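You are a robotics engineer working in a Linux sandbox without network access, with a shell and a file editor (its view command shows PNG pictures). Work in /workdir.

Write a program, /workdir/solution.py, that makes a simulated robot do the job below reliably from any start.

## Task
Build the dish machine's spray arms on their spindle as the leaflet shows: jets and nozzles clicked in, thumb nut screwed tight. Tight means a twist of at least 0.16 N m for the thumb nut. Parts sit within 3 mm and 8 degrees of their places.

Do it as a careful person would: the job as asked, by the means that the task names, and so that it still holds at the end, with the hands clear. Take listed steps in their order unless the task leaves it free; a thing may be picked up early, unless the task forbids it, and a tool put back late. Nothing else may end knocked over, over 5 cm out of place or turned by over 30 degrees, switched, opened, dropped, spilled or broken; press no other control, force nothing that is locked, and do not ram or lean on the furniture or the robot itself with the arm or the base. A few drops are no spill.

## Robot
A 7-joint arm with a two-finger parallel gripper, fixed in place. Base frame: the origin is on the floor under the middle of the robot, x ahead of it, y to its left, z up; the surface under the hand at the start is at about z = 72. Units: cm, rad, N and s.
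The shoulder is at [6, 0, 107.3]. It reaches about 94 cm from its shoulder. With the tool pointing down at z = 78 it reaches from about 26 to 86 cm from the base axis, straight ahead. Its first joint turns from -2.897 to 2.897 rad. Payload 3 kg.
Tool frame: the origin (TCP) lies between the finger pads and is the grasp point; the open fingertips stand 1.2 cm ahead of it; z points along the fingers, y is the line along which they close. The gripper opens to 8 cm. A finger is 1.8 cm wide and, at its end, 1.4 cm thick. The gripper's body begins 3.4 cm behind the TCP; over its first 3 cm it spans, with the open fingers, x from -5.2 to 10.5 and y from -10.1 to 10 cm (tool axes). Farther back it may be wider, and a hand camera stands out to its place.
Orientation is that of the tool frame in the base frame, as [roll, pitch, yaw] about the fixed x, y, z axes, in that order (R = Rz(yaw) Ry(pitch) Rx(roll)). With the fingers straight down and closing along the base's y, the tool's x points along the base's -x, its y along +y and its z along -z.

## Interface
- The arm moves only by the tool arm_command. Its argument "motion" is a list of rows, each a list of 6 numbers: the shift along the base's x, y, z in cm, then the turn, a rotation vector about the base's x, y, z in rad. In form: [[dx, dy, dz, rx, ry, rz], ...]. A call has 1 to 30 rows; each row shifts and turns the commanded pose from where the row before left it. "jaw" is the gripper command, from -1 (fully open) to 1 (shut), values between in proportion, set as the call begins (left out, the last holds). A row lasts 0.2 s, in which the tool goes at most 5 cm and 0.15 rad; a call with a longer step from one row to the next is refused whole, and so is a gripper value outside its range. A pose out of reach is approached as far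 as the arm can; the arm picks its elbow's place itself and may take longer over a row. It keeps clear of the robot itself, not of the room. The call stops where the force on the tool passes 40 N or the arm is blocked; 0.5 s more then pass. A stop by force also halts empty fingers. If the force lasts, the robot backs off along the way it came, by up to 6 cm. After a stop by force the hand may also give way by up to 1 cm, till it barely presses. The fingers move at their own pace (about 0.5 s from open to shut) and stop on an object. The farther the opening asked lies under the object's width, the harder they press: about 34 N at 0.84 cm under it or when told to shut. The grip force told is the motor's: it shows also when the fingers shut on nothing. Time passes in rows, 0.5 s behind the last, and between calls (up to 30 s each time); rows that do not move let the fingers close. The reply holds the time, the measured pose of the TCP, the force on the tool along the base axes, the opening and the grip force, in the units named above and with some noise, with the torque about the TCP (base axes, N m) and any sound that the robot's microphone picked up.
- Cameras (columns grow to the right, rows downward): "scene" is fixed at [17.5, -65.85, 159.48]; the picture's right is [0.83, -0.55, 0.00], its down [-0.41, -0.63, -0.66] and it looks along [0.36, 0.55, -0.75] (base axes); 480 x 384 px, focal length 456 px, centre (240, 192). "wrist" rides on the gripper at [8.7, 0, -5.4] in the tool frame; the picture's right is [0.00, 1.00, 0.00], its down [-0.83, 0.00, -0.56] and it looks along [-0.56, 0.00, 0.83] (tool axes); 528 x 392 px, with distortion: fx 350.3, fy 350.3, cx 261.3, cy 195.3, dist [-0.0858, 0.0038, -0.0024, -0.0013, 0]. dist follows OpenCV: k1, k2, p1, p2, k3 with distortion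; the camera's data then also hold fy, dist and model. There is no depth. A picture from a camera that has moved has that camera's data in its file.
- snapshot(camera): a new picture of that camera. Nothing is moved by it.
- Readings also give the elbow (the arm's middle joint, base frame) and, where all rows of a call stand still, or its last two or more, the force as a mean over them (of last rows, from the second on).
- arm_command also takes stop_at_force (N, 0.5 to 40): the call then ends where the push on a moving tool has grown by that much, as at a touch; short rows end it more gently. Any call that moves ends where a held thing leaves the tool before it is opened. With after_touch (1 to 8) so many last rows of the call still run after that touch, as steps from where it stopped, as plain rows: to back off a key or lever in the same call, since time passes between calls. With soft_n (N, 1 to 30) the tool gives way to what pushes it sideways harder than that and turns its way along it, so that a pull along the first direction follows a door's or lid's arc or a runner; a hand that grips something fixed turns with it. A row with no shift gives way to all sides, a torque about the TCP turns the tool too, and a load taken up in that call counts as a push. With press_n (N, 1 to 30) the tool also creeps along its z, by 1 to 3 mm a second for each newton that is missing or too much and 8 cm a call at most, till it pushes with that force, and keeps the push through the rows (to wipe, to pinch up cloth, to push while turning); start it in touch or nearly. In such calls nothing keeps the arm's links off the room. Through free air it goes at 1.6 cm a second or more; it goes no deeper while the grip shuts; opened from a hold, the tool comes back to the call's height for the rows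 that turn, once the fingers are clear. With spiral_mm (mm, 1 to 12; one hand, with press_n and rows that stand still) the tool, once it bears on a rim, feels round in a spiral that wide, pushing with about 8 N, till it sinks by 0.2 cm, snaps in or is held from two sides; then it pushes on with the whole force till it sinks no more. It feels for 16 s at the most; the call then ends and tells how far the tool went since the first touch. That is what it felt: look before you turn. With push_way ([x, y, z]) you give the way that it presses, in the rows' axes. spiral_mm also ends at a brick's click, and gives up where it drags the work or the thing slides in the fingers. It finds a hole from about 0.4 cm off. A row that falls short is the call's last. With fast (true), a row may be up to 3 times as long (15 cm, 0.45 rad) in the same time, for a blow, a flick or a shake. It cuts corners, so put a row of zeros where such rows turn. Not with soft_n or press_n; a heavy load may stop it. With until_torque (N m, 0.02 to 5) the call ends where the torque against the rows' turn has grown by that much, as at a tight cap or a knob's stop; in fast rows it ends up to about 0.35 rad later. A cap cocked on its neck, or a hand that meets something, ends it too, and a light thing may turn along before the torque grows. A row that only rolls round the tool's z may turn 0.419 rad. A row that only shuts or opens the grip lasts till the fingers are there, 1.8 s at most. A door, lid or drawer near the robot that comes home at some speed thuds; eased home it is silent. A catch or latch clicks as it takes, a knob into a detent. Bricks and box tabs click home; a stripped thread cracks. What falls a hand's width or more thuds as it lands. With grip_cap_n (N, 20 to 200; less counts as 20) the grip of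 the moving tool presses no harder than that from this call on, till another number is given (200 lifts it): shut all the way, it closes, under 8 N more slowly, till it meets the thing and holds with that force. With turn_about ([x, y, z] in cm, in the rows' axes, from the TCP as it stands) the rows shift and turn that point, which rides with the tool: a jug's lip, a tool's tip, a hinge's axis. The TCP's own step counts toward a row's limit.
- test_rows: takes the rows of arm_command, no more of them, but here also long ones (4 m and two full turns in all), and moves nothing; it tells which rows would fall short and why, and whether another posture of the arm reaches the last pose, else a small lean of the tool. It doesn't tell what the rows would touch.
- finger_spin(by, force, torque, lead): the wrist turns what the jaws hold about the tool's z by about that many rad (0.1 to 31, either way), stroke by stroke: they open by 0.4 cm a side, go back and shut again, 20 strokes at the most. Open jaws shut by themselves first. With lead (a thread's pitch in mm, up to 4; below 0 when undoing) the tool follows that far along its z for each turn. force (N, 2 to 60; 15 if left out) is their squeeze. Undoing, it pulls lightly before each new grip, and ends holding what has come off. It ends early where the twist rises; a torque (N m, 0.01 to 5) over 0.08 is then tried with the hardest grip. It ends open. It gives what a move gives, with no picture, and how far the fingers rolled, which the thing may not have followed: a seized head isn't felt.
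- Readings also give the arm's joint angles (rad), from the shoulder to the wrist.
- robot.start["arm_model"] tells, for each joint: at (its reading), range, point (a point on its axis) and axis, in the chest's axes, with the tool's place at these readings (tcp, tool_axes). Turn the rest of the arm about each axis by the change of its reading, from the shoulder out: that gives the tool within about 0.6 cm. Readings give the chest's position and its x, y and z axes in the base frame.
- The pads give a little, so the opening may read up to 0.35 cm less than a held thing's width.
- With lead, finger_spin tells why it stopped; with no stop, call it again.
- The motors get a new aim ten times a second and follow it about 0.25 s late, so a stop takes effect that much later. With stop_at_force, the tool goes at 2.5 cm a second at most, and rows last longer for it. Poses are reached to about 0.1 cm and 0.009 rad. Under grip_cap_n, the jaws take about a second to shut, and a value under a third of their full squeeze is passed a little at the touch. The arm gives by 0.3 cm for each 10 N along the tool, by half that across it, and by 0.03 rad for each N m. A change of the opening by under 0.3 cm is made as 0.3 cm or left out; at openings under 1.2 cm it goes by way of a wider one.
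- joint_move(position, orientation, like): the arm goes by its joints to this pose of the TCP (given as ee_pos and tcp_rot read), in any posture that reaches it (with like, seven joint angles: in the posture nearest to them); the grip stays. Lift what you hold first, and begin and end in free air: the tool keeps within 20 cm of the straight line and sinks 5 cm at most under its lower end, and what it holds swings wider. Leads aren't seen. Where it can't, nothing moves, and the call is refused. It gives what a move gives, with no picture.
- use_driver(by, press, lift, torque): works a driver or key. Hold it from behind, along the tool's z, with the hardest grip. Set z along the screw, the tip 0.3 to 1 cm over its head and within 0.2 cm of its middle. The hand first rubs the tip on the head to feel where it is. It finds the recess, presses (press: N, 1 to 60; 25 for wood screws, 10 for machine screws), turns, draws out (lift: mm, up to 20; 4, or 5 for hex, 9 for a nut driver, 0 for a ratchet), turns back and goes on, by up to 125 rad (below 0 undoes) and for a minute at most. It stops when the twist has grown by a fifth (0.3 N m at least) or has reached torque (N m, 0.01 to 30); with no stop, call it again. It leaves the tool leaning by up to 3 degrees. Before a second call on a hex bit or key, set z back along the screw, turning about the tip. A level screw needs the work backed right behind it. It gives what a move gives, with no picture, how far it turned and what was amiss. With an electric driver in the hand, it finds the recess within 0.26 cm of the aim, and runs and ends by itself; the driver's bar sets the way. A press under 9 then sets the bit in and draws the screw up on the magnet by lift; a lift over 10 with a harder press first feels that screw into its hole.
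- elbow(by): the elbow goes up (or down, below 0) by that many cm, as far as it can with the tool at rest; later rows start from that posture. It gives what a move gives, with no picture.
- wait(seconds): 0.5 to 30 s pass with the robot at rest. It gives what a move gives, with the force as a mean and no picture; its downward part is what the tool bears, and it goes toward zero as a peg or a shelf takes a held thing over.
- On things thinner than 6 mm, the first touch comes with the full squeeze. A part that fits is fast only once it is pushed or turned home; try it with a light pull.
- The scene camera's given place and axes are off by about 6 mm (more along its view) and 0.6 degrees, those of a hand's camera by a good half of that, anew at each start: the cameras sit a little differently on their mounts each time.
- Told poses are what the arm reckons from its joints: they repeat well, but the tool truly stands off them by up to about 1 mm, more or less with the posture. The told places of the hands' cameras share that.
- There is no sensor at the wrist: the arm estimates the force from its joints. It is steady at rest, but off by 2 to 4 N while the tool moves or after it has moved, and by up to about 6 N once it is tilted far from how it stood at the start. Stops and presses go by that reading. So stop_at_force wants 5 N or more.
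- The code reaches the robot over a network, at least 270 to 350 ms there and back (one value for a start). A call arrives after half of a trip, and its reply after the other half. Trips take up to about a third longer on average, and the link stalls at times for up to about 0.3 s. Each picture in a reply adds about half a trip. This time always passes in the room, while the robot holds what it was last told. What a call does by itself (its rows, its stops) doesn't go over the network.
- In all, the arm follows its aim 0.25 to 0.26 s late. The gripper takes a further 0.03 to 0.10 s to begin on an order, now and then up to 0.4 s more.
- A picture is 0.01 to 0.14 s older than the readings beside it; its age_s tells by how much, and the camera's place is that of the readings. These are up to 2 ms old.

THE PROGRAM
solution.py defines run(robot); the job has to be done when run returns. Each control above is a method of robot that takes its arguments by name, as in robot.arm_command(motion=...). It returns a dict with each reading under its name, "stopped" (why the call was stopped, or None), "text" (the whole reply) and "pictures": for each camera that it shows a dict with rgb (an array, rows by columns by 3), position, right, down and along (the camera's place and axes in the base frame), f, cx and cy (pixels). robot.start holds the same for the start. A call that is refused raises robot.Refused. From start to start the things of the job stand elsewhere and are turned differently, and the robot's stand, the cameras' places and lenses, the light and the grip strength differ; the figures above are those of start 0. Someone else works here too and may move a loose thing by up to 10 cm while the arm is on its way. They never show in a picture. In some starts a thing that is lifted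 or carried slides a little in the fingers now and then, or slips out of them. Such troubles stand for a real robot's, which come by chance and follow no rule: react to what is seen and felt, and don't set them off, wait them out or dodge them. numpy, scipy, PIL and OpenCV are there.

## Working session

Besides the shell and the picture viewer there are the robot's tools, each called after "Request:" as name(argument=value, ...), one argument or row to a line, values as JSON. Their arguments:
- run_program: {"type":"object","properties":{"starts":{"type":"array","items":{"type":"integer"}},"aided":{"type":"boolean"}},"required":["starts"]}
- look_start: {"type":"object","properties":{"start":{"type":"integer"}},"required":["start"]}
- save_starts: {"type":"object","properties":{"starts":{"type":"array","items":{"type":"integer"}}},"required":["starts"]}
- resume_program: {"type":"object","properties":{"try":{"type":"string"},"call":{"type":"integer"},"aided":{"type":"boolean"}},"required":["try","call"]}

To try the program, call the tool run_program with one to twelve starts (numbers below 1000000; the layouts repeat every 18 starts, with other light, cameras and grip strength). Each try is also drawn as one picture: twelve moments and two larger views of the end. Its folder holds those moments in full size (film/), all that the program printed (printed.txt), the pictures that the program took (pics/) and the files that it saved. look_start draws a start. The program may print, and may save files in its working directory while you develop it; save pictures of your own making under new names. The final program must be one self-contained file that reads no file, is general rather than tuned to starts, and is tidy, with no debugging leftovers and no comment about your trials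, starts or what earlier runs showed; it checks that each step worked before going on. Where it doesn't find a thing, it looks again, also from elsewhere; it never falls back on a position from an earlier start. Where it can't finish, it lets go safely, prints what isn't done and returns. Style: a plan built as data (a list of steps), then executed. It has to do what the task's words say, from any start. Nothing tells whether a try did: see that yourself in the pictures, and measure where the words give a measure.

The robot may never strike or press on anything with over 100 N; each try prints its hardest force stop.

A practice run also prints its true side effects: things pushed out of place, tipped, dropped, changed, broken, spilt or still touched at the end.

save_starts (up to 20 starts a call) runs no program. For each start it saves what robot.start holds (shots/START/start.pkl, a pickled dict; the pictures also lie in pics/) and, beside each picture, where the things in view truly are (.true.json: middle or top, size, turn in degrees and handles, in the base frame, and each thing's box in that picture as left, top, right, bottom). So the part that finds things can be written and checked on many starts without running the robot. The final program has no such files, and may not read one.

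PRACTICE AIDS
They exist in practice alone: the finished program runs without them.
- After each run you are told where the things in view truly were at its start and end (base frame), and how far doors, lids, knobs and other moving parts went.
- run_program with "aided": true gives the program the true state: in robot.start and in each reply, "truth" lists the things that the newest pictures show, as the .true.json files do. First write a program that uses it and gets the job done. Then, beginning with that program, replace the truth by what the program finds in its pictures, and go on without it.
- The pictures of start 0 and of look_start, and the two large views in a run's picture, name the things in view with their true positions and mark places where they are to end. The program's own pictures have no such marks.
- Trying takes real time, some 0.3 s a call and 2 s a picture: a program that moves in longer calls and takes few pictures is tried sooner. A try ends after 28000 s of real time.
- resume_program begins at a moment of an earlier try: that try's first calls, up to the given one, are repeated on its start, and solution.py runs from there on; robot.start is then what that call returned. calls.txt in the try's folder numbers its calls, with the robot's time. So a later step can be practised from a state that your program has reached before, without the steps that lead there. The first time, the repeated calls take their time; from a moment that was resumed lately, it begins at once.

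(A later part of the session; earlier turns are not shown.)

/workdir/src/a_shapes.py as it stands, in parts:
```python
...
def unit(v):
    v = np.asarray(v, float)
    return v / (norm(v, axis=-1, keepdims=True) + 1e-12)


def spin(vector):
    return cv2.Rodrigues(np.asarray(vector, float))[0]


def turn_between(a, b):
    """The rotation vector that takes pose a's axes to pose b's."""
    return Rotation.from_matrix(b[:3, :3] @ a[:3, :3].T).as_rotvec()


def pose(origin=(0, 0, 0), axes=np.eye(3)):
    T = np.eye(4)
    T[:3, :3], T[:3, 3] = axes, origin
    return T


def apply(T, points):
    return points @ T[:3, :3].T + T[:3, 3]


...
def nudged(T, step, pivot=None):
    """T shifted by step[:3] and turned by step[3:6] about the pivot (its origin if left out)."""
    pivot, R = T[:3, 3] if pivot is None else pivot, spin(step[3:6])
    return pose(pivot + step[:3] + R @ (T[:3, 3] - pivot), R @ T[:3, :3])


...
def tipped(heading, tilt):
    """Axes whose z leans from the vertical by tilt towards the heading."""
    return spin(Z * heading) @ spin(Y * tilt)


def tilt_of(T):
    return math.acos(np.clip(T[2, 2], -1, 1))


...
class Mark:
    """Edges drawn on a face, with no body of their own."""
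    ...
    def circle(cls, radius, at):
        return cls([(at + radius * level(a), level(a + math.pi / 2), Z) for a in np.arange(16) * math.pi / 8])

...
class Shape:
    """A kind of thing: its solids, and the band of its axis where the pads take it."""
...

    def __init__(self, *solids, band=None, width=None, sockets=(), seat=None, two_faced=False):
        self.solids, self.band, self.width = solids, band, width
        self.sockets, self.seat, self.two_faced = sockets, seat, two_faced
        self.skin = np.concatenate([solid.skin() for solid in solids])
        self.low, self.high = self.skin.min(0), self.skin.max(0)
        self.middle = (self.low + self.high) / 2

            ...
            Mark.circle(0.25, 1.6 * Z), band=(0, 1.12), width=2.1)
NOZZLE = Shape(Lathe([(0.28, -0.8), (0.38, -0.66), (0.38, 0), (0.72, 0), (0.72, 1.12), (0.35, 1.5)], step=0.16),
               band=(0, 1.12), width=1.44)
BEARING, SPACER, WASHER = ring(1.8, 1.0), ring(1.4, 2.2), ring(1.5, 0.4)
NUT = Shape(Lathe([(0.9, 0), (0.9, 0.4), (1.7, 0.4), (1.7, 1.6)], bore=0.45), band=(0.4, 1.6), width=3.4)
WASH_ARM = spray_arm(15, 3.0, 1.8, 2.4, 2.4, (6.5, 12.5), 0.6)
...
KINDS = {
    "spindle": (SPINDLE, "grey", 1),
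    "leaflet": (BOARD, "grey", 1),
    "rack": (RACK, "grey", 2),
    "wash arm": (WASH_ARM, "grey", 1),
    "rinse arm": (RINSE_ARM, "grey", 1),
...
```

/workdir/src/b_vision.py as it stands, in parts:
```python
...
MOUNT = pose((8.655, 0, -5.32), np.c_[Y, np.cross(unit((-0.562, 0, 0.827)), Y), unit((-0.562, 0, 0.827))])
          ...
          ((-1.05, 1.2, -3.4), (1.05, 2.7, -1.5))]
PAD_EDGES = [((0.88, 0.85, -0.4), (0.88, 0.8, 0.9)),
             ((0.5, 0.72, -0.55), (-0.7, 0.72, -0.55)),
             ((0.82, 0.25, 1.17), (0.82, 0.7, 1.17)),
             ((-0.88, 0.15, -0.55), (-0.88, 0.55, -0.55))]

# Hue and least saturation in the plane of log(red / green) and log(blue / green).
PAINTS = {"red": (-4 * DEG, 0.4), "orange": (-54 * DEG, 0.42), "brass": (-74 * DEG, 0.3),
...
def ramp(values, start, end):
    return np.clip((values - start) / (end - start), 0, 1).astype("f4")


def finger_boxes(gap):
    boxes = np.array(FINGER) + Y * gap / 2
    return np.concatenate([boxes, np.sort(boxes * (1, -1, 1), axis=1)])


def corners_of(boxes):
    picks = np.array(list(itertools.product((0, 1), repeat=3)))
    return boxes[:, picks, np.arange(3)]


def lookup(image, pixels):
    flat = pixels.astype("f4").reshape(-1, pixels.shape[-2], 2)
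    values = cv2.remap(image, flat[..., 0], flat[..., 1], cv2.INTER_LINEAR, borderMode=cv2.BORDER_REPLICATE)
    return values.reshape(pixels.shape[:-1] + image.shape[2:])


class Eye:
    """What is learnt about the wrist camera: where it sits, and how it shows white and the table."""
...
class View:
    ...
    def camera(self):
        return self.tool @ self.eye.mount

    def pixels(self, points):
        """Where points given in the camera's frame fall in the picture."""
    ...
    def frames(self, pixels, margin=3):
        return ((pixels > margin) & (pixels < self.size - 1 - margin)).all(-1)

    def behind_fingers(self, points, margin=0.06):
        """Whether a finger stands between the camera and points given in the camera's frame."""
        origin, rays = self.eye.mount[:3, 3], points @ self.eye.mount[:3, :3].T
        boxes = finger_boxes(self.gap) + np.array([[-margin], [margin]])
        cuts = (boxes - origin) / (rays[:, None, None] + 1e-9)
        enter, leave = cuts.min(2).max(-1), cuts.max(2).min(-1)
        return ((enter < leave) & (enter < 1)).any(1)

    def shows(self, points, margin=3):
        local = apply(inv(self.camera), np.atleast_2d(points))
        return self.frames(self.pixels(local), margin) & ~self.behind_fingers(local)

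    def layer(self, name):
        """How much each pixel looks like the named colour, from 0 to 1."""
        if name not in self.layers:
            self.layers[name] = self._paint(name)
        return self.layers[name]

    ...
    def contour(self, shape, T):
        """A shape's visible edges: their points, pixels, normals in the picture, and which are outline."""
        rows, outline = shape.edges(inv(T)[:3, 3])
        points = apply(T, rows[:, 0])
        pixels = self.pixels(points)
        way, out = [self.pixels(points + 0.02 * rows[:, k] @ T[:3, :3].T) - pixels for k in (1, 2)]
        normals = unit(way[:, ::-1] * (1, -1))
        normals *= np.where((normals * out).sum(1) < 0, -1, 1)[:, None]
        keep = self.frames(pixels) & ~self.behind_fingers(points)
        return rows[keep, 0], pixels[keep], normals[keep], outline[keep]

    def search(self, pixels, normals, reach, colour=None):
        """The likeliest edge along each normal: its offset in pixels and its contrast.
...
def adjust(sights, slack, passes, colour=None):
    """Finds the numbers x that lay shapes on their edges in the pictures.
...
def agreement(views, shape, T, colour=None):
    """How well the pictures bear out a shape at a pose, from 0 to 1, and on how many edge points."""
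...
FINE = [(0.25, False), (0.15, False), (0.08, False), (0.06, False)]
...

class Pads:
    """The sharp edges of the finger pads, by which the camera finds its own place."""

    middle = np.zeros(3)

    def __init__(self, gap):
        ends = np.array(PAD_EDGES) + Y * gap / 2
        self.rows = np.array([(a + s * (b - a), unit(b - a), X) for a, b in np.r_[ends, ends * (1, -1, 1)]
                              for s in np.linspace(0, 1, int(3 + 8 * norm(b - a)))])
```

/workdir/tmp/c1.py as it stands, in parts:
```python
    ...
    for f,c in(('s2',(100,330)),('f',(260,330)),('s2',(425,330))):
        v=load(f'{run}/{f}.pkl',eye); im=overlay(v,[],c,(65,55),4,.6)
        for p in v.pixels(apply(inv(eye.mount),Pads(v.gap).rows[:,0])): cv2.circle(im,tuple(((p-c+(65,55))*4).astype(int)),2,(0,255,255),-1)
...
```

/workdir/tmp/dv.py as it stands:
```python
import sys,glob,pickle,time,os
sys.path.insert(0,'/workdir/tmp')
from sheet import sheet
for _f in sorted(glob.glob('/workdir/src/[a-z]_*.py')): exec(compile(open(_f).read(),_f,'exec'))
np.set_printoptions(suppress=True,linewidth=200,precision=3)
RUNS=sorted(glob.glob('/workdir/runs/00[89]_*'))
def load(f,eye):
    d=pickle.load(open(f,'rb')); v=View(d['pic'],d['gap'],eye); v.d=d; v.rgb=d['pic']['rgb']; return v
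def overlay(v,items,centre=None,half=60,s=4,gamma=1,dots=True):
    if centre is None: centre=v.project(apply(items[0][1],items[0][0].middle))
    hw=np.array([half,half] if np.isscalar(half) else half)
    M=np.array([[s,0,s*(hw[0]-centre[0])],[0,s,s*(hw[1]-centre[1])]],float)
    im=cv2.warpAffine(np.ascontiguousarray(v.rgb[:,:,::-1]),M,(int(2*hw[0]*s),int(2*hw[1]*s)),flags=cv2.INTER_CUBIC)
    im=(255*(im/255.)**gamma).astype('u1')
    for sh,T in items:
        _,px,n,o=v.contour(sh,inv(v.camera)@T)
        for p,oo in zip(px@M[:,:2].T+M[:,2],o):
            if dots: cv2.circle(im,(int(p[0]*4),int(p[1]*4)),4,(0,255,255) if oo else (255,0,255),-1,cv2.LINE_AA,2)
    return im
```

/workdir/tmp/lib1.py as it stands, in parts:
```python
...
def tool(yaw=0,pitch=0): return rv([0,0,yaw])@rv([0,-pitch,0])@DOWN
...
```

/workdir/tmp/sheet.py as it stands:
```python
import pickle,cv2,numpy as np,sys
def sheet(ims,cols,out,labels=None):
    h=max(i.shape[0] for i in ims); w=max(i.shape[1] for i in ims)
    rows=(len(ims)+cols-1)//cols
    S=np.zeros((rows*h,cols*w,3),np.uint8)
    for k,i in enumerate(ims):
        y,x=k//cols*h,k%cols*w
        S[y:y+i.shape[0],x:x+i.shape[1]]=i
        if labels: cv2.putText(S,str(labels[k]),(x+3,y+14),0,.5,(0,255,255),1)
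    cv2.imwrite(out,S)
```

View /workdir/tmp/a.png

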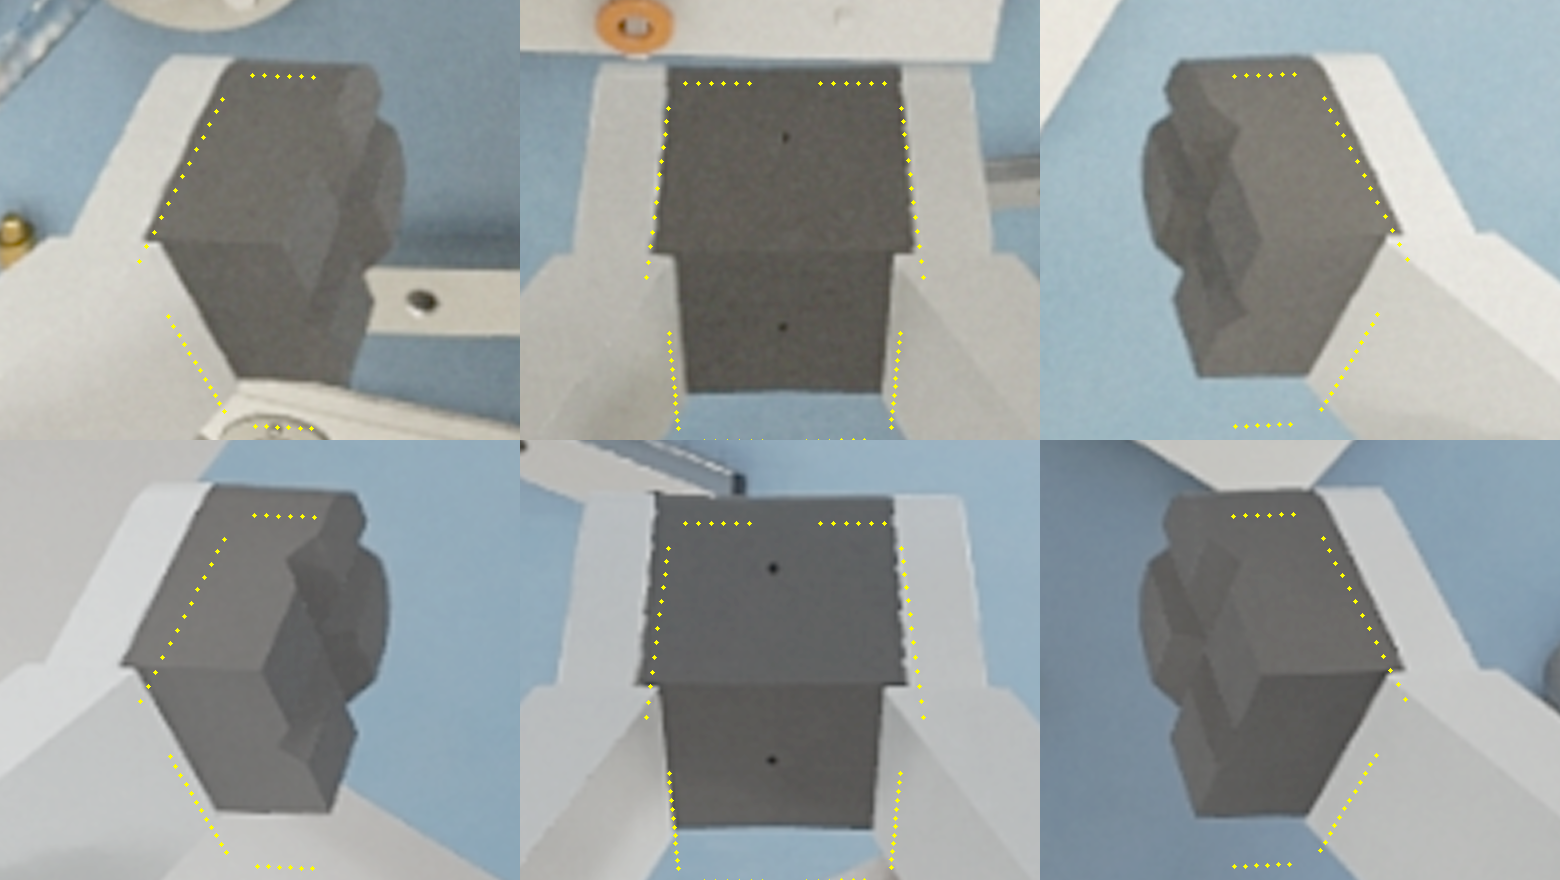

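```bash
cd /workdir && cat >> tmp/dv.py <<'E'
NAME={'arm bearing':'bearing','arm spacer':'spacer','thrust washer':'washer','rinse nozzle':'nozzle','thumb nut':'nut','nozzle rack':'rack','jet rack':'rack','spray arm leaflet':'leaflet'}
def truth_poses(t):
    k=NAME.get(t['name'],t['name']); sh=KINDS[k][0]; c=np.array(t['centre'],float); yaw=t['yaw']*DEG; tilt=t['tilt']*DEG
    if k=='rack': return k,[pose((c[0],c[1],72),spin(Z*yaw))]
    if k=='leaflet': return k,[pose(c,spin(Z*yaw))]
    Rs=[spin(Z*yaw)] if t['tilt']==0 else [tipped(yaw+j*np.pi/2,tilt) for j in range(4)]
    return k,[pose(c-R@sh.middle,R) for R in Rs]
E
cat > tmp/c2.py <<'E'
exec(open('tmp/dv.py').read())
eye=Eye(); eye.mount=nudged(MOUNT,np.array([-.1,0,-.1,0,0,0])); eye.white=np.array([.01,-.04])
V=[load(f'runs/004_start0/p{i}.pkl',eye) for i in range(29)]
T=pickle.load(open(RUNS[0]+'/truth.pk','rb'))
ims=[];lab=[]
todo=[truth_poses(t) for t in T if 'leaflet' not in t['name']]+[('spindle',[pose((66.47,-6.05,72))])]
fits=[]
for k,Ts in todo:
    sh,col,_=KINDS[k]; c=apply(Ts[0],sh.middle)
    vs=sorted([v for v in V if v.shows(c,30)[0]],key=lambda v:norm(v.camera[:3,3]-c))[:6]
    if len(vs)<2: continue
    t0=time.time(); best=max([(agreement(vs,sh,F,col),F) for F in [fit(vs,sh,T0,[.5]*3+[.2]*3,ROUGH+FINE,col) for T0 in Ts]],key=lambda a:a[0])
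    F=best[1]; print(k,len(vs),np.round(best[0],2),apply(F,sh.middle)-c,round(tilt_of(F)/DEG,1),round(time.time()-t0,2),np.round([norm(v.camera[:3,3]-c) for v in vs]))
    fits.append((k,F,vs))
# joint camera
n=len(fits)
def pl(i,v,F): return lambda x: inv(v.tool@nudged(eye.mount,x[:6]))@nudged(F,x[6+6*i:12+6*i])
x=adjust([(v,KINDS[k][0],pl(i,v,F)) for i,(k,F,vs) in enumerate(fits) for v in vs],[.4]*3+[.005]*3+([.5]*3+[.1]*3)*n,FINE)
print(x[:6]); eye.mount=nudged(eye.mount,x[:6]); print(eye.mount[:3,3]-MOUNT[:3,3])
fits=[(k,nudged(F,x[6+6*i:12+6*i]),vs) for i,(k,F,vs) in enumerate(fits)]
pickle.dump((eye.mount,[(k,F) for k,F,vs in fits]),open('tmp/fit0.pkl','wb'))
seen=set()
for k,F,vs in fits:
    sh,col,_=KINDS[k]
    print(k,apply(F,sh.middle),round(tilt_of(F)/DEG,1),agreement(vs,sh,F,col))
    if k in seen or k in('rack','blue jet'): continue
    seen.add(k)
    v=vs[0]; ims.append(overlay(v,[(sh,F)],None,50 if k not in('spindle','wash arm','rinse arm') else 100,4 if k not in('spindle','wash arm','rinse arm') else 2)); lab.append(k)
sheet(ims,4,'tmp/a.png',lab)
E
python3 tmp/c2.py
```

```text
bearing 4 [  0.55 425.  ] [-0.307 -0.077 -0.288] 3.4 0.07 [14. 14. 14. 30.]
wash arm 5 [   0.46 1935.  ] [-0.142 -0.024 -0.426] 4.8 0.21 [24. 24. 24. 44. 47.]
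spacer 6 [  0.47 588.  ] [-0.063 -0.227 -0.594] 90.4 0.3 [25. 25. 29. 29. 29. 30.]
rinse arm 6 [   0.29 1641.  ] [-0.03  -0.092 -0.707] 6.7 0.22 [ 9. 22. 22. 27. 41. 42.]
red jet 6 [  0.47 633.  ] [-0.379  0.151 -0.772] 93.2 0.32 [20. 26. 26. 28. 29. 31.]
blue jet 6 [  0.36 607.  ] [-0.507  0.041 -0.075] 88.8 0.31 [21. 23. 28. 29. 30. 30.]
blue jet 6 [  0.3 599. ] [-0.036  0.021 -0.404] 88.5 0.34 [13. 13. 13. 13. 13. 31.]
nozzle 6 [  0.55 620.  ] [ 0.596 -0.062 -0.72 ] 101.7 0.31 [31. 34. 34. 34. 35. 37.]
nozzle 5 [  0.45 537.  ] [-0.165 -0.078 -0.398] 91.8 0.27 [13. 13. 13. 13. 13.]
nut 6 [  0.43 786.  ] [ 0.206 -0.203 -0.329] 148.5 0.32 [15. 21. 24. 26. 27. 31.]
rack 2 [  0.66 318.  ] [-0.072 -0.515 -0.407] 0.4 0.04 [48. 48.]
rack 4 [  0.59 612.  ] [-0.427  0.022 -0.266] 0.8 0.06 [25. 29. 48. 48.]
spindle 6 [   0.44 1386.  ] [-0.023  0.067 -0.404] 0.7 0.12 [21. 22. 22. 22. 22. 23.]
[-0.466 -0.032  0.045 -0.002  0.001  0.005]
[-0.566 -0.032 -0.055]
bearing [52.294 11.86  72.403] 1.4 (np.float64(0.6969884008742959), 426)
wash arm [76.085 16.463 73.102] 1.8 (np.float64(0.5405792765786941), 1914)
spacer [ 71.05  -13.539  73.216] 90.5 (np.float64(0.5720588740188841), 588)
rinse arm [ 79.145 -28.525  72.936] 1.0 (np.float64(0.4705230853372426), 1633)
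red jet [59.12  -0.483 72.98 ] 90.1 (np.float64(0.6945666717518622), 601)
blue jet [ 69.559 -17.755  73.043] 89.4 (np.float64(0.4930186865966295), 594)
blue jet [51.223 -6.911 73.108] 89.7 (np.float64(0.5946537272001695), 604)
nozzle [ 82.875 -10.816  72.552] 105.9 (np.float64(0.6351960554952287), 619)
nozzle [ 51.606 -25.463  72.79 ] 90.4 (np.float64(0.6064654223871078), 531)
nut [ 86.929 -31.848  72.753] 149.8 (np.float64(0.4428875930070313), 750)
rack [ 63.082 -36.716  72.903] 1.2 (np.float64(0.7349107430214745), 317)
rack [60.684 21.904 72.974] 1.0 (np.float64(0.5972509967285529), 608)
spindle [66.472 -6.067 78.332] 0.3 (np.float64(0.598050155924231), 1380)
```

View /workdir/tmp/a.png

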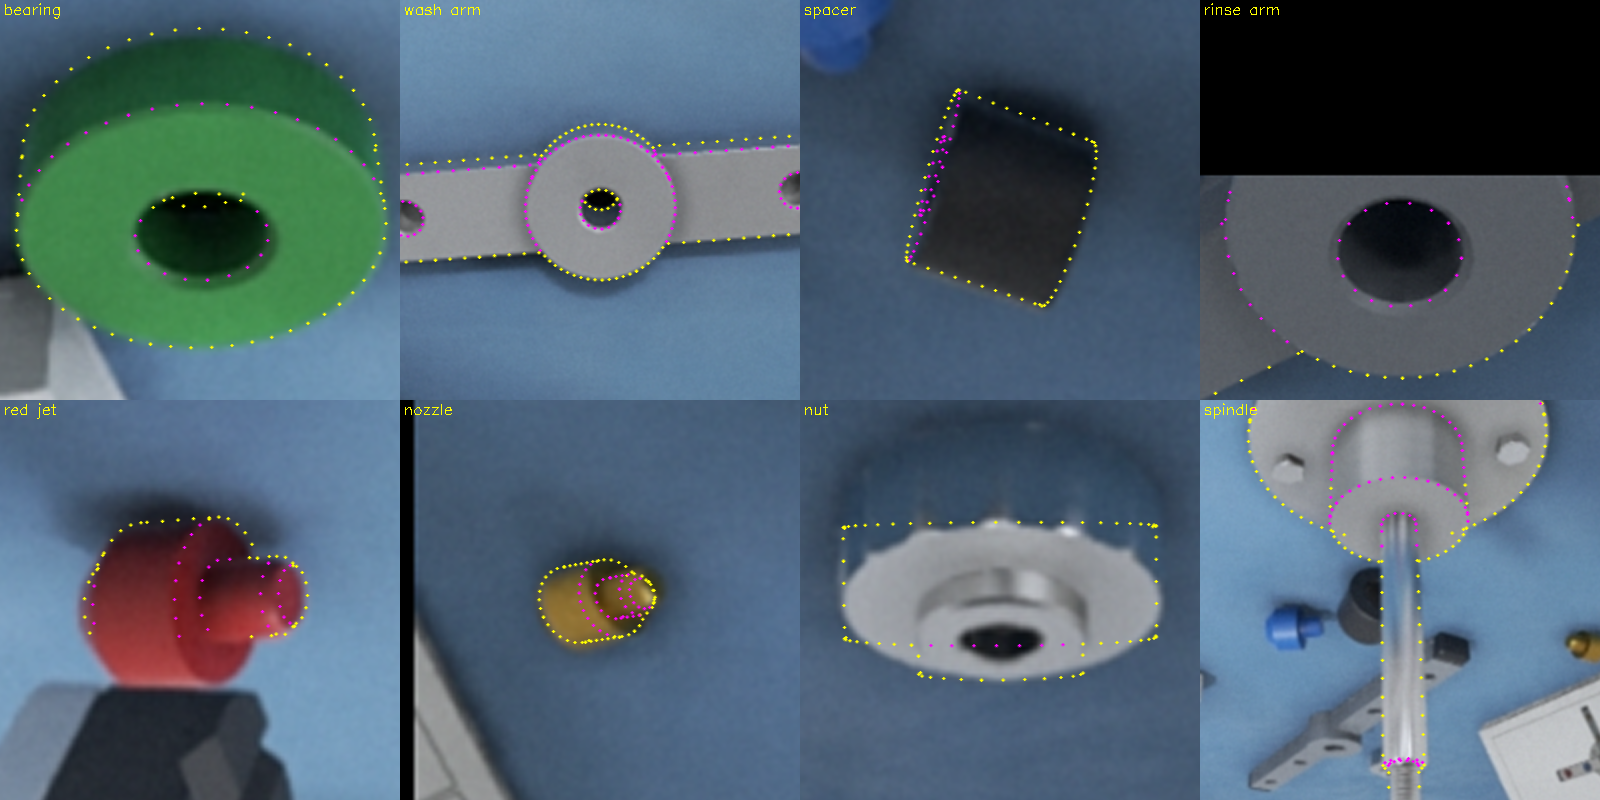

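```bash
cd /workdir && cat > tmp/c3.py <<'E'
exec(open('tmp/dv.py').read())
eye=Eye(); eye.mount,fits=pickle.load(open('tmp/fit0.pkl','rb')); eye.white=np.array([.01,-.04])
V=[load(f'runs/004_start0/p{i}.pkl',eye) for i in range(29)]
ims=[]
for j in (8,6):
    k,F=fits[j]; sh=KINDS[k][0]; c=apply(F,sh.middle)
    vs=sorted([v for v in V if v.shows(c,30)[0]],key=lambda v:norm(v.camera[:3,3]-c))[:5]
    for v in vs: ims.append(overlay(v,[(sh,F)],None,40 if j==8 else 53.3,4 if j==8 else 3,.8))
k,F=fits[9]; c=apply(F,NUT.middle)
F=pose((86.5,-31.5,73.6),spin(X*np.pi)); vs=sorted([v for v in V if v.shows(c,20)[0]],key=lambda v:norm(v.camera[:3,3]-c))[:5]
F=fit(vs,NUT,F,[.5]*3+[.01]*3,FINE); print(F[:3,3])
for v in vs: ims.append(overlay(v,[(NUT,F)],None,53.3,3,.8))
sheet(ims,5,'tmp/a.png')
E
python3 tmp/c3.py
```

```text
[ 86.421 -31.625  73.563]
```

View /workdir/tmp/a.png

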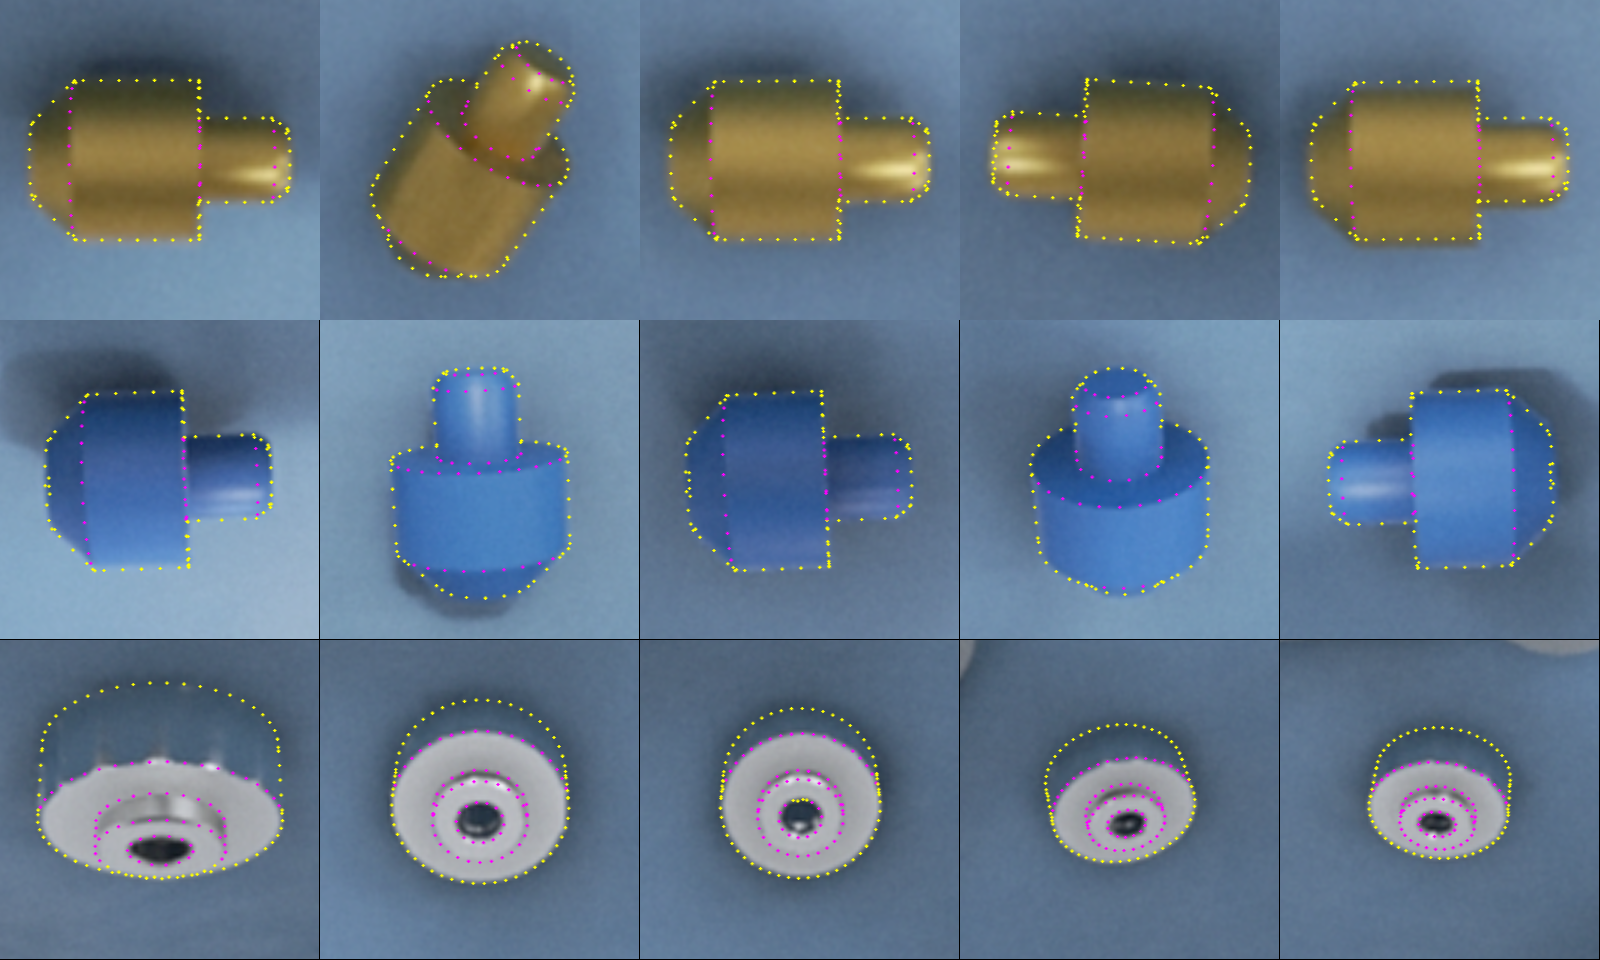

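```bash
cd /workdir && sed -i 's/(0.72, 0), (0.72, 1.12)/(0.74, 0), (0.74, 1.12)/; s/width=1.44/width=1.48/; s/\[(0.9, 0), (0.9, 0.4), (1.7, 0.4), (1.7, 1.6)\]/[(0.92, 0), (0.92, 0.4), (1.68, 0.4), (1.68, 1.6)]/' src/a_shapes.py && cat > tmp/c4.py <<'E'
exec(open('tmp/dv.py').read())
out={}
for run in RUNS:
    eye=Eye(); eye.white=np.array([.01,-.03]); V=[load(f'{run}/s{i}.pkl',eye) for i in range(6)]
    T=pickle.load(open(run+'/truth.pk','rb')); items=[]
    for t in T:
        k,Ts=truth_poses(t)
        if k in('leaflet','nut','spacer'): continue
        sh,col,_=KINDS[k]; c=apply(Ts[0],sh.middle); vs=[v for v in V if v.shows(c,10)[0]]
        if len(vs)<2: continue
        if len(Ts)>1:
            if t['tilt']!=90: continue
            F=max([(agreement(vs,sh,F,col)[0],i) for i,F in enumerate([fit(vs,sh,T0,[.5]*3+[.02]*3,ROUGH+FINE[:2],col) for T0 in Ts])])
            Ts=[Ts[F[1]]]
        items.append((k,Ts[0],vs))
    def pl(i,v,F): return lambda x: inv(v.tool@nudged(eye.mount,x[:6]))@nudged(F,x[6+6*i:12+6*i])
    # rough by colour, per kind, via shared camera: use red/green/grey in turn
    for col in('grey','red','grey'):
        S=[(v,KINDS[k][0],lambda x,v=v,F=F: inv(v.tool@nudged(eye.mount,x))@F) for k,F,vs in items if KINDS[k][1]==col for v in vs]
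        if S: eye.mount=nudged(eye.mount,adjust(S,[.3]*3+[.001]*3,ROUGH[1:],col))
    n=len(items)
    x=adjust([(v,KINDS[k][0],pl(i,v,F)) for i,(k,F,vs) in enumerate(items) for v in vs],[.4]*3+[.006]*3+([.03]*3+[.002,.002,.005])*n,FINE[:3])
    eye.mount=nudged(eye.mount,x[:6]); out[run]=eye.mount
    print(run[-3:],n,eye.mount[:3,3]-MOUNT[:3,3],turn_between(MOUNT,eye.mount)*1000,np.abs(x[6:].reshape(-1,6)[:,:3]).mean(0))
pickle.dump(out,open('tmp/cams.pkl','wb'))
A=np.array([np.r_[m[:3,3]-MOUNT[:3,3],turn_between(MOUNT,m)*1000] for m in out.values()]); print(A.mean(0),A.std(0))
E
time python3 tmp/c4.py
```

```text
108 12 [ 0.067  0.097 -0.399] [-0.935 -6.127 -0.309] [0.016 0.019 0.012]
109 11 [-0.213  0.231 -0.396] [ 4.22  -0.061 -0.734] [0.017 0.012 0.01 ]
110 12 [ 0.271  0.258 -0.45 ] [ 1.744  2.039 -1.624] [0.012 0.015 0.007]
111 14 [-0.159  0.383  0.052] [-1.456 -0.608  3.244] [0.014 0.017 0.008]
112 13 [ 0.046 -0.211  0.056] [-1.681 -2.393 -0.383] [0.014 0.019 0.014]
113 13 [-0.322  0.18   0.148] [ -1.854  -7.036 -10.972] [0.011 0.017 0.01 ]
114 14 [ 0.311 -0.046  0.098] [-3.674 -5.162 -4.9  ] [0.015 0.015 0.014]
115 14 [ 0.142  0.243 -0.243] [-8.519 -5.069  2.539] [0.013 0.011 0.007]
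116 14 [-0.344 -0.473  0.47 ] [2.72  1.198 0.427] [0.011 0.008 0.01 ]
117 13 [ 0.381  0.106 -0.749] [2.283 1.659 0.763] [0.012 0.014 0.008]
118 12 [ 0.162 -0.164 -0.149] [-2.392  2.526 -1.768] [0.01  0.016 0.009]
119 13 [ 0.3    0.051 -0.448] [ 2.464 -4.599 -4.778] [0.011 0.012 0.011]
120 13 [ 0.3    0.241 -0.175] [-1.862 -2.314  0.778] [0.01  0.015 0.007]
121 14 [-0.229  0.16   0.449] [ 2.278  0.157 -8.824] [0.017 0.012 0.01 ]
122 13 [-0.248 -0.07  -0.261] [-5.007  3.143  1.085] [0.015 0.012 0.007]
123 13 [ 0.216  0.397 -0.869] [-2.035  2.313 -1.899] [0.018 0.017 0.008]
124 11 [ 0.074 -0.098 -0.201] [-0.057  2.549 -4.255] [0.006 0.011 0.009]
125 14 [ 0.081 -0.22  -0.32 ] [4.779 1.563 3.167] [0.021 0.018 0.011]
[ 0.047  0.059 -0.188 -0.499 -0.901 -1.58 ] [0.233 0.226 0.348 3.307 3.302 3.786]
real	0m39.439s
user	0m45.264s
sys	0m0.155s
```

```bash
cd /workdir && python3 - <<'E'
s=open('src/b_vision.py').read()
i=s.index('class Pads:')
s=s[:i]+'''def pad_shape(gap):
    rows = [(start + s * (end - start), unit(end - start), out)
            for edge in np.array(PAD_EDGES) for side in (1, -1)
            for start, end, out in [(edge + np.outer((1, 1, 0), Y * gap / 2)) * (1, side, 1)]
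            for s in np.linspace(0, 1, int(3 + 8 * norm(end - start)))]
    return Shape(Mark(rows), on_fingers=True)


def calibrate(eye, views):
    """Finds the camera's true place on the hand from the edges of the finger pads."""
    pads = [pad_shape(view.gap) for view in views]
    ticks = np.arange(-1.0, 1.01, 0.07)
    shifts = np.stack(np.meshgrid(ticks, ticks, np.arange(-1.3, 1.31, 0.2)), -1).reshape(-1, 1, 3)
    score = 0
    for view, pad in zip(views, pads):
        rows = pad.solids[0].rims[::2]
        inner, outer = [lookup(view.light, view.pixels(apply(inv(MOUNT), rows[:, 0] + k * rows[:, 2]) - shifts))
                        for k in (-0.08, 0.08)]
        score = score + np.clip(outer - inner, -0.6, 0.6).mean(1)
    rough = MOUNT @ pose(shifts[score.argmax(), 0])
    sights = [(view, pad, lambda x: inv(nudged(rough, x, np.zeros(3)))) for view, pad in zip(views, pads)]
    eye.mount = nudged(rough, adjust(sights, [0.3] * 3 + [0.004] * 3, FINE[1:]), np.zeros(3))
'''
s=s.replace('''PAD_EDGES = [((0.88, 0.85, -0.4), (0.88, 0.8, 0.9)),
             ((0.5, 0.72, -0.55), (-0.7, 0.72, -0.55)),
             ((0.82, 0.25, 1.17), (0.82, 0.7, 1.17)),
             ((-0.88, 0.15, -0.55), (-0.88, 0.55, -0.55))]''','''PAD_EDGES = [((0.88, 0.85, -0.25), (0.88, 0.8, 1.0), Y),
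             ((0.5, 0.68, -0.4), (-0.7, 0.68, -0.4), Y),
             ((0.82, 0.25, 1.25), (0.82, 0.7, 1.25), Z),
             ((-0.88, 0.15, -0.4), (-0.88, 0.55, -0.4), -X)]''')
s=s.replace("keep = self.frames(pixels) & ~self.behind_fingers(points)","keep = self.frames(pixels) & (shape.on_fingers | ~self.behind_fingers(points))")
open('src/b_vision.py','w').write(s)
s=open('src/a_shapes.py').read()
s=s.replace("seat=None, two_faced=False):","seat=None, two_faced=False, on_fingers=False):").replace("self.sockets, self.seat, self.two_faced = sockets, seat, two_faced","self.sockets, self.seat = sockets, seat\n        self.two_faced, self.on_fingers = two_faced, on_fingers")
open('src/a_shapes.py','w').write(s)
E
cat > tmp/c5.py <<'E'
exec(open('tmp/dv.py').read())
cams=pickle.load(open('tmp/cams.pkl','rb'))
E0=np.array(PAD_EDGES,float)
D=[]
for run in RUNS:
    eye=Eye(); V=[load(f'{run}/{f}.pkl',eye) for f in('f','s1','s4')]; calibrate(eye,V); D.append((run,eye,V))
# joint fit of edge params + per start camera with object prior
from scipy.optimize import least_squares
def edges(p):
    E=E0.copy(); E[0,0,1]+=p[0];E[0,1,1]+=p[1];E[1,0,1]+=p[2];E[1,1,1]+=p[3];E[2,:2,2]+=p[4];E[3,:2,2]+=p[5]; E[1,:2,2]+=p[6]; E[0,:2,0]+=p[7]; E[2,1,2]+=p[8]; E[3,1,2]+=p[9]; return E
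def rows(E,gap):
    R=[]
    for e,e0 in zip(E,E0):
        for side in(1,-1):
            a,b,o=(e+np.outer((1,1,0),Y*gap/2))*(1,side,1)
            R+=[a+s*(b-a) for s in np.linspace(0,1,int(3+8*norm(e0[1]-e0[0])))]
    return np.array(R)
p=np.zeros(10); xs=np.zeros((18,6))
for it in range(3):
    M=[]
    for (run,eye,V),x in zip(D,xs):
        for v in V:
            g=v.gap; m=nudged(eye.mount,x,np.zeros(3)); _,px,n,_=v.contour(pad_shape(g),inv(m)); 
            px=v.pixels(apply(inv(m),rows(edges(p),g)))
            if len(px)!=len(n): M.append(None); continue
            o,c=v.search(px,n,4 if it==0 else 2); M.append((n,(px*n).sum(1)+o,ramp(c,3,14)))
    def res(z):
        E=edges(z[:10]); r=[z[:10]/.3]; j=0; C={}
        for (run,eye,V),x in zip(D,z[10:].reshape(-1,6)):
            m=nudged(eye.mount,x,np.zeros(3)); c=cams[run]
            r.append(np.r_[(m[:3,3]-c[:3,3])/.08,turn_between(c,m)/.0015])
            for v in V:
                if M[j] is not None:
                    g=round(v.gap,2)
                    if g not in C: C[g]=rows(E,g)
                    n,w,t=M[j]; r.append(((v.pixels(apply(inv(m),C[g]))*n).sum(1)-w)*t/1.)
                j+=1
        return np.concatenate(r)
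    s=least_squares(res,np.r_[p,xs.ravel()],loss='soft_l1',max_nfev=8,x_scale='jac'); p=s.x[:10]; xs=s.x[10:].reshape(-1,6); print(p,np.median(abs(s.fun)))
A=[]
for (run,eye,V),x in zip(D,xs):
    m=nudged(eye.mount,x,np.zeros(3)); c=cams[run]; A.append(np.r_[m[:3,3]-c[:3,3],turn_between(c,m)*1000]); print(run[-3:],A[-1],[v.gap for v in V])
print(np.mean(A,0),np.std(A,0)); print(edges(p)[:,:2].reshape(4,6))
ims=[]
for i in(0,15):
    run,eye,V=D[i]; m=nudged(eye.mount,xs[i],np.zeros(3)); eye.mount=m
    for v,c in((V[1],(100,330)),(V[0],(260,330)),(V[1],(425,330))):
        im=overlay(v,[],c,(85,65),3,.6)
        for q in v.pixels(apply(inv(m),rows(edges(p),v.gap))): cv2.circle(im,tuple(((q-c+(85,65))*3).astype(int)),2,(0,255,255),-1)
        for b in corners_of(finger_boxes(v.gap)): cv2.polylines(im,[cv2.convexHull(((v.pixels(apply(inv(m),b))-c+(85,65))*3).astype('i4'))],True,(0,0,255),1)
        ims.append(im)
sheet(ims,3,'tmp/a.png')
E
time python3 tmp/c5.py
```

```text
[-0.052 -0.004 -0.012 -0.015 -0.073  0.075 -0.044  0.088  0.011 -0.009] 0.11963078417662132
[-0.059 -0.015 -0.011 -0.016 -0.288 -0.162 -0.338  0.189  0.011 -0.013] 0.0918638442289037
[-0.042 -0.007 -0.01  -0.011 -0.275 -0.15  -0.328  0.186  0.01  -0.012] 0.10414779098670124
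108 [-0.    -0.088  0.071 -0.77   0.366  1.77 ] [0.0, 7.94, 7.94]
109 [ 0.055 -0.137  0.087 -0.959  0.209  0.336] [0.0, 7.92, 7.92]
110 [-0.059 -0.159 -0.022 -2.071 -0.13   1.727] [0.0, 8.0, 8.0]
111 [ 0.098 -0.061 -0.321 -0.351 -0.338  0.969] [0.0, 7.98, 7.98]
112 [ 0.012 -0.091 -0.164  0.841 -0.143 -0.843] [0.0, 8.0, 8.0]
113 [0.043 0.026 0.12  0.183 0.595 0.106] [0.0, 8.0, 8.0]
114 [-0.021  0.043 -0.119 -1.517 -0.127  0.681] [0.0, 8.0, 8.0]
115 [-0.01   0.057 -0.017  1.174 -0.352 -0.59 ] [0.0, 8.0, 8.0]
116 [ 0.  0.  0. -0. -0.  0.] [0.0, 8.0, 8.0]
117 [-0.021  0.021 -0.001  0.593 -0.214  0.749] [0.0, 8.0, 8.0]
118 [ 0.014 -0.046  0.028  0.058  0.09   0.176] [0.0, 8.0, 8.0]
119 [-0.057 -0.033  0.015 -0.002  0.119  0.9  ] [0.0, 8.0, 8.0]
120 [-0.089 -0.067 -0.02  -0.51  -0.303  1.113] [0.0, 7.99, 7.99]
121 [ 0.  0.  0. -0.  0.  0.] [0.0, 8.0, 8.0]
122 [ 0.046 -0.049  0.083 -0.862  0.42   0.883] [0.0, 7.98, 7.98]
123 [ 0.003 -0.216  0.076  0.267  0.187  0.683] [0.0, 7.92, 7.92]
124 [-0.016 -0.004  0.013 -0.67   0.011  0.464] [0.0, 8.0, 8.0]
125 [-0.078  0.088 -0.03   0.768  0.024 -0.519] [0.0, 7.96, 7.96]
[-0.004 -0.04  -0.011 -0.213  0.023  0.478] [0.046 0.077 0.101 0.816 0.257 0.705]
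[[ 1.066  0.808 -0.25   1.066  0.793  1.   ]
 [ 0.5    0.67  -0.728 -0.7    0.669 -0.728]
 [ 0.82   0.25   0.975  0.82   0.7    0.985]
 [-0.88   0.15  -0.55  -0.88   0.55  -0.562]]
real	0m21.945s
user	0m23.884s
sys	0m1.047s
```

View /workdir/tmp/a.png

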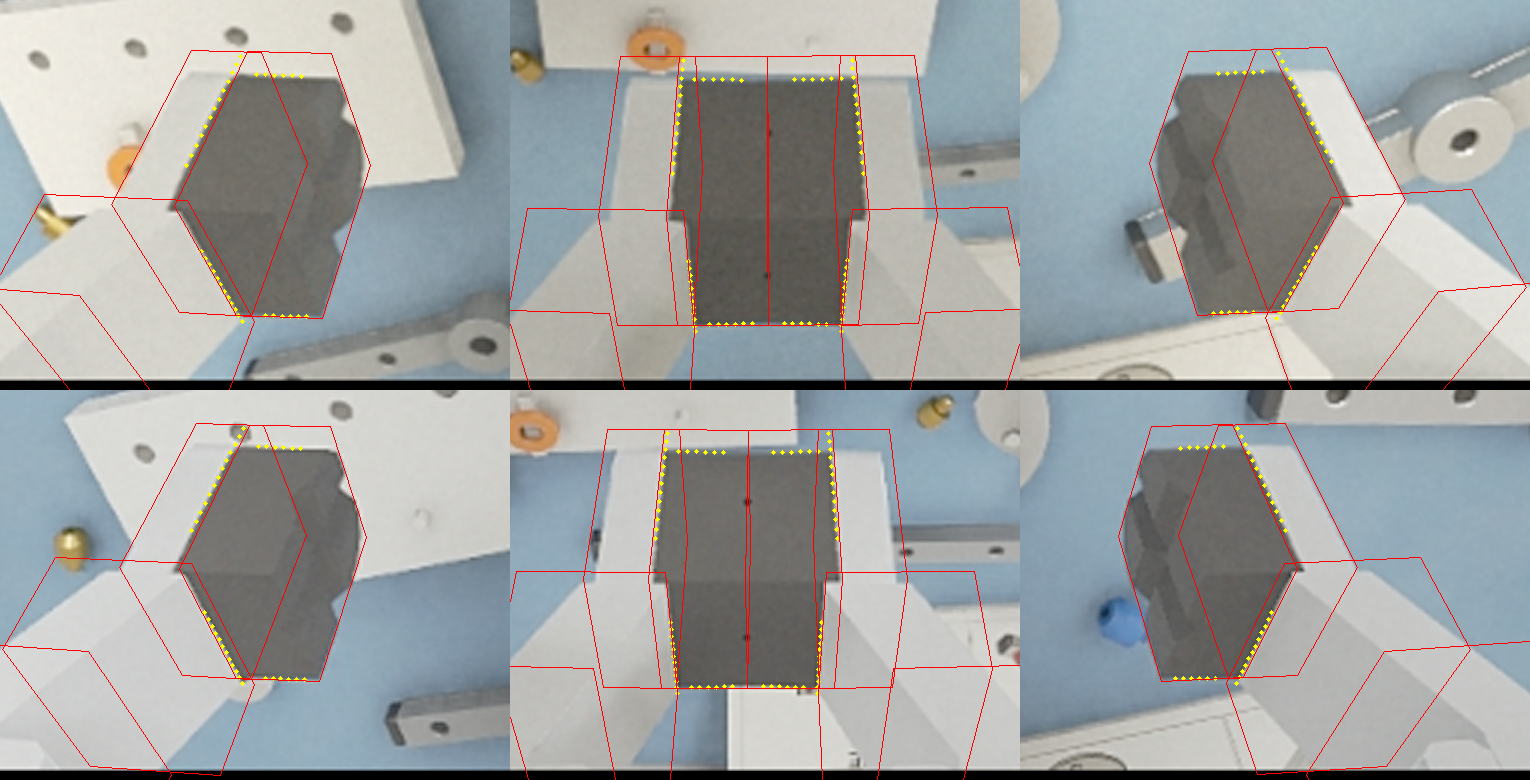

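```bash
cd /workdir && python3 - <<'E'
s=open('src/b_vision.py').read()
a=s.index('PAD_EDGES = ['); b=s.index('# Hue and least')
s=s[:a]+'''PAD_EDGES = [((0.88, 0.9, -0.4), (0.88, 0.85, 0.85), Y),
             ((0.5, 0.75, -0.6), (-0.7, 0.75, -0.6), Y),
             ((0.82, 0.3, 0.98), (0.82, 0.75, 0.98), Z),
             ((-0.88, 0.2, -0.56), (-0.88, 0.6, -0.56), -X)]

'''+s[b:]
a=s.index('def pad_shape')
s=s[:a]+'''def pad_shape():
    rows = [(start + s * (end - start), unit(end - start), out)
            for edge in np.array(PAD_EDGES) for side in (1, -1)
            for start, end, out in [(edge + np.outer((1, 1, 0), Y * OPEN / 2)) * (1, side, 1)]
            for s in np.linspace(0, 1, int(3 + 8 * norm(end - start)))]
    return Shape(Mark(rows), on_fingers=True)


PADS = pad_shape()


def calibrate(eye, views):
    """Finds the camera's true place on the hand, and its colours, from pictures with open fingers."""
    ticks = np.arange(-1.0, 1.01, 0.07)
    shifts = np.stack(np.meshgrid(ticks, ticks, np.arange(-1.3, 1.31, 0.13)), -1).reshape(-1, 1, 3)
    rows, light = PADS.solids[0].rims[::2], np.mean([view.light for view in views], 0)
    inner, outer = [lookup(light, views[0].pixels(apply(inv(MOUNT), rows[:, 0] + k * rows[:, 2]) - shifts))
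                    for k in (-0.08, 0.08)]
    rough = MOUNT @ pose(shifts[np.clip(outer - inner, -0.6, 0.6).mean(1).argmax(), 0])
    sights = [(view, PADS, lambda x: inv(nudged(rough, x, np.zeros(3)))) for view in views[:4]]
    eye.mount = nudged(rough, adjust(sights, [0.3] * 3 + [0.003] * 3, FINE[1:]), np.zeros(3))
    clear = views[0].layer("clear") > 0
    fingers = cv2.erode((~clear).astype("u1"), np.ones((19, 19)), borderValue=0) > 0
    eye.white = np.median([view.chroma[fingers] for view in views], (0, 1))
    ground = np.concatenate([view.chroma[clear][::20] for view in views]) - eye.white
    eye.table = np.median(ground[norm(ground, axis=1) > 0.13], 0)
'''
open('src/b_vision.py','w').write(s)
E
sed -i "s/v=View(d\['pic'\],d\['gap'\],eye)/v=View(d['pic'],8. if d['gap']>7.8 else d['gap'],eye)/" tmp/dv.py
python3 - <<'E'
s=open('/workdir/tmp/c5.py').read()
s=s.replace("('f','s1','s4')","('s0','s1','s4','s5')").replace("pad_shape(g)","PADS").replace("E[1,:2,2]+=p[6]; E[0,:2,0]+=p[7];","").replace("[v.gap for v in V]","eye.white,eye.table").replace("(V[0],(260,330)),","").replace("sheet(ims,3","sheet(ims,4").replace("(85,65),3,","(66,65),3,").replace("(85,65)","(66,65)")
s=s.replace("_,px,n,_=v.contour(PADS,inv(m)); ","v.size=v.size+50; _,px,n,_=v.contour(PADS,inv(m)); v.size=v.size-50")
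open('/workdir/tmp/c5.py','w').write(s)
E
time python3 tmp/c5.py
```

```text
[ 0.001  0.041  0.006  0.004  0.004  0.022  0.    -0.     0.013 -0.011] 0.09947050177318317
[ 0.038  0.081  0.029  0.027  0.029  0.029 -0.    -0.     0.013 -0.01 ] 0.08595658532918549
[ 0.037  0.082  0.029  0.027  0.028  0.03  -0.     0.     0.012 -0.011] 0.08475808414414132
108 [ 0.068 -0.097  0.052 -0.999  0.501  1.093] [ 0.014 -0.062] [-0.216  0.156]
109 [ 0.13  -0.134  0.058 -0.85   0.55   0.415] [-0.006 -0.009] [-0.221  0.16 ]
110 [-0.034 -0.157 -0.01  -2.135 -0.294  1.822] [ 0.016 -0.041] [-0.216  0.158]
111 [ 0.092 -0.125  0.075 -0.24   0.323  0.05 ] [ 0.019 -0.04 ] [-0.215  0.151]
112 [ 0.003 -0.109  0.056 -0.605  0.329  0.11 ] [ 0.052 -0.043] [-0.225  0.163]
113 [ 0.05   0.024  0.143 -0.199  0.624 -0.239] [ 0.031 -0.086] [-0.229  0.164]
114 [ 0.004  0.045  0.049 -0.083  0.252  0.034] [-0.001 -0.014] [-0.228  0.163]
115 [ 0.009  0.051 -0.004  0.782 -0.253 -1.427] [-0.029  0.007] [-0.229  0.145]
116 [ 0.04  -0.024  0.015 -0.826  0.227  0.345] [ 0.015 -0.023] [-0.219  0.158]
117 [ 0.007  0.01   0.005  0.008 -0.241  0.01 ] [ 0.021 -0.036] [-0.181  0.122]
118 [ 0.033 -0.055  0.046  0.19  -0.054 -0.053] [ 0.038 -0.043] [-0.227  0.162]
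119 [-0.035 -0.044  0.027 -0.506 -0.019  0.439] [ 0.038 -0.041] [-0.215  0.151]
120 [-0.062 -0.07  -0.005 -0.808 -0.541  0.788] [-0.008 -0.012] [-0.194  0.126]
121 [-0.085 -0.001 -0.025  0.473 -0.192 -0.155] [ 0.066 -0.06 ] [-0.23   0.152]
122 [ 0.077 -0.062  0.093 -1.532  0.158  0.7  ] [ 0.005 -0.067] [-0.209  0.15 ]
123 [ 0.096 -0.215  0.033  0.12   0.539  0.313] [-0.005 -0.015] [-0.215  0.155]
124 [ 0.004 -0.011  0.029 -0.896 -0.102  0.394] [ 0.03  -0.026] [-0.22   0.144]
125 [-0.029  0.079 -0.039  0.544  0.111 -0.642] [ 0.012 -0.048] [-0.213  0.15 ]
[ 0.02  -0.05   0.033 -0.42   0.107  0.222] [0.057 0.077 0.043 0.726 0.329 0.668]
[[ 0.88   0.937 -0.4    0.88   0.932  0.85 ]
 [ 0.5    0.779 -0.6   -0.7    0.777 -0.6  ]
 [ 0.82   0.3    1.008  0.82   0.75   1.021]
 [-0.88   0.2   -0.53  -0.88   0.6   -0.541]]
real	0m17.468s
user	0m20.404s
sys	0m0.804s
```

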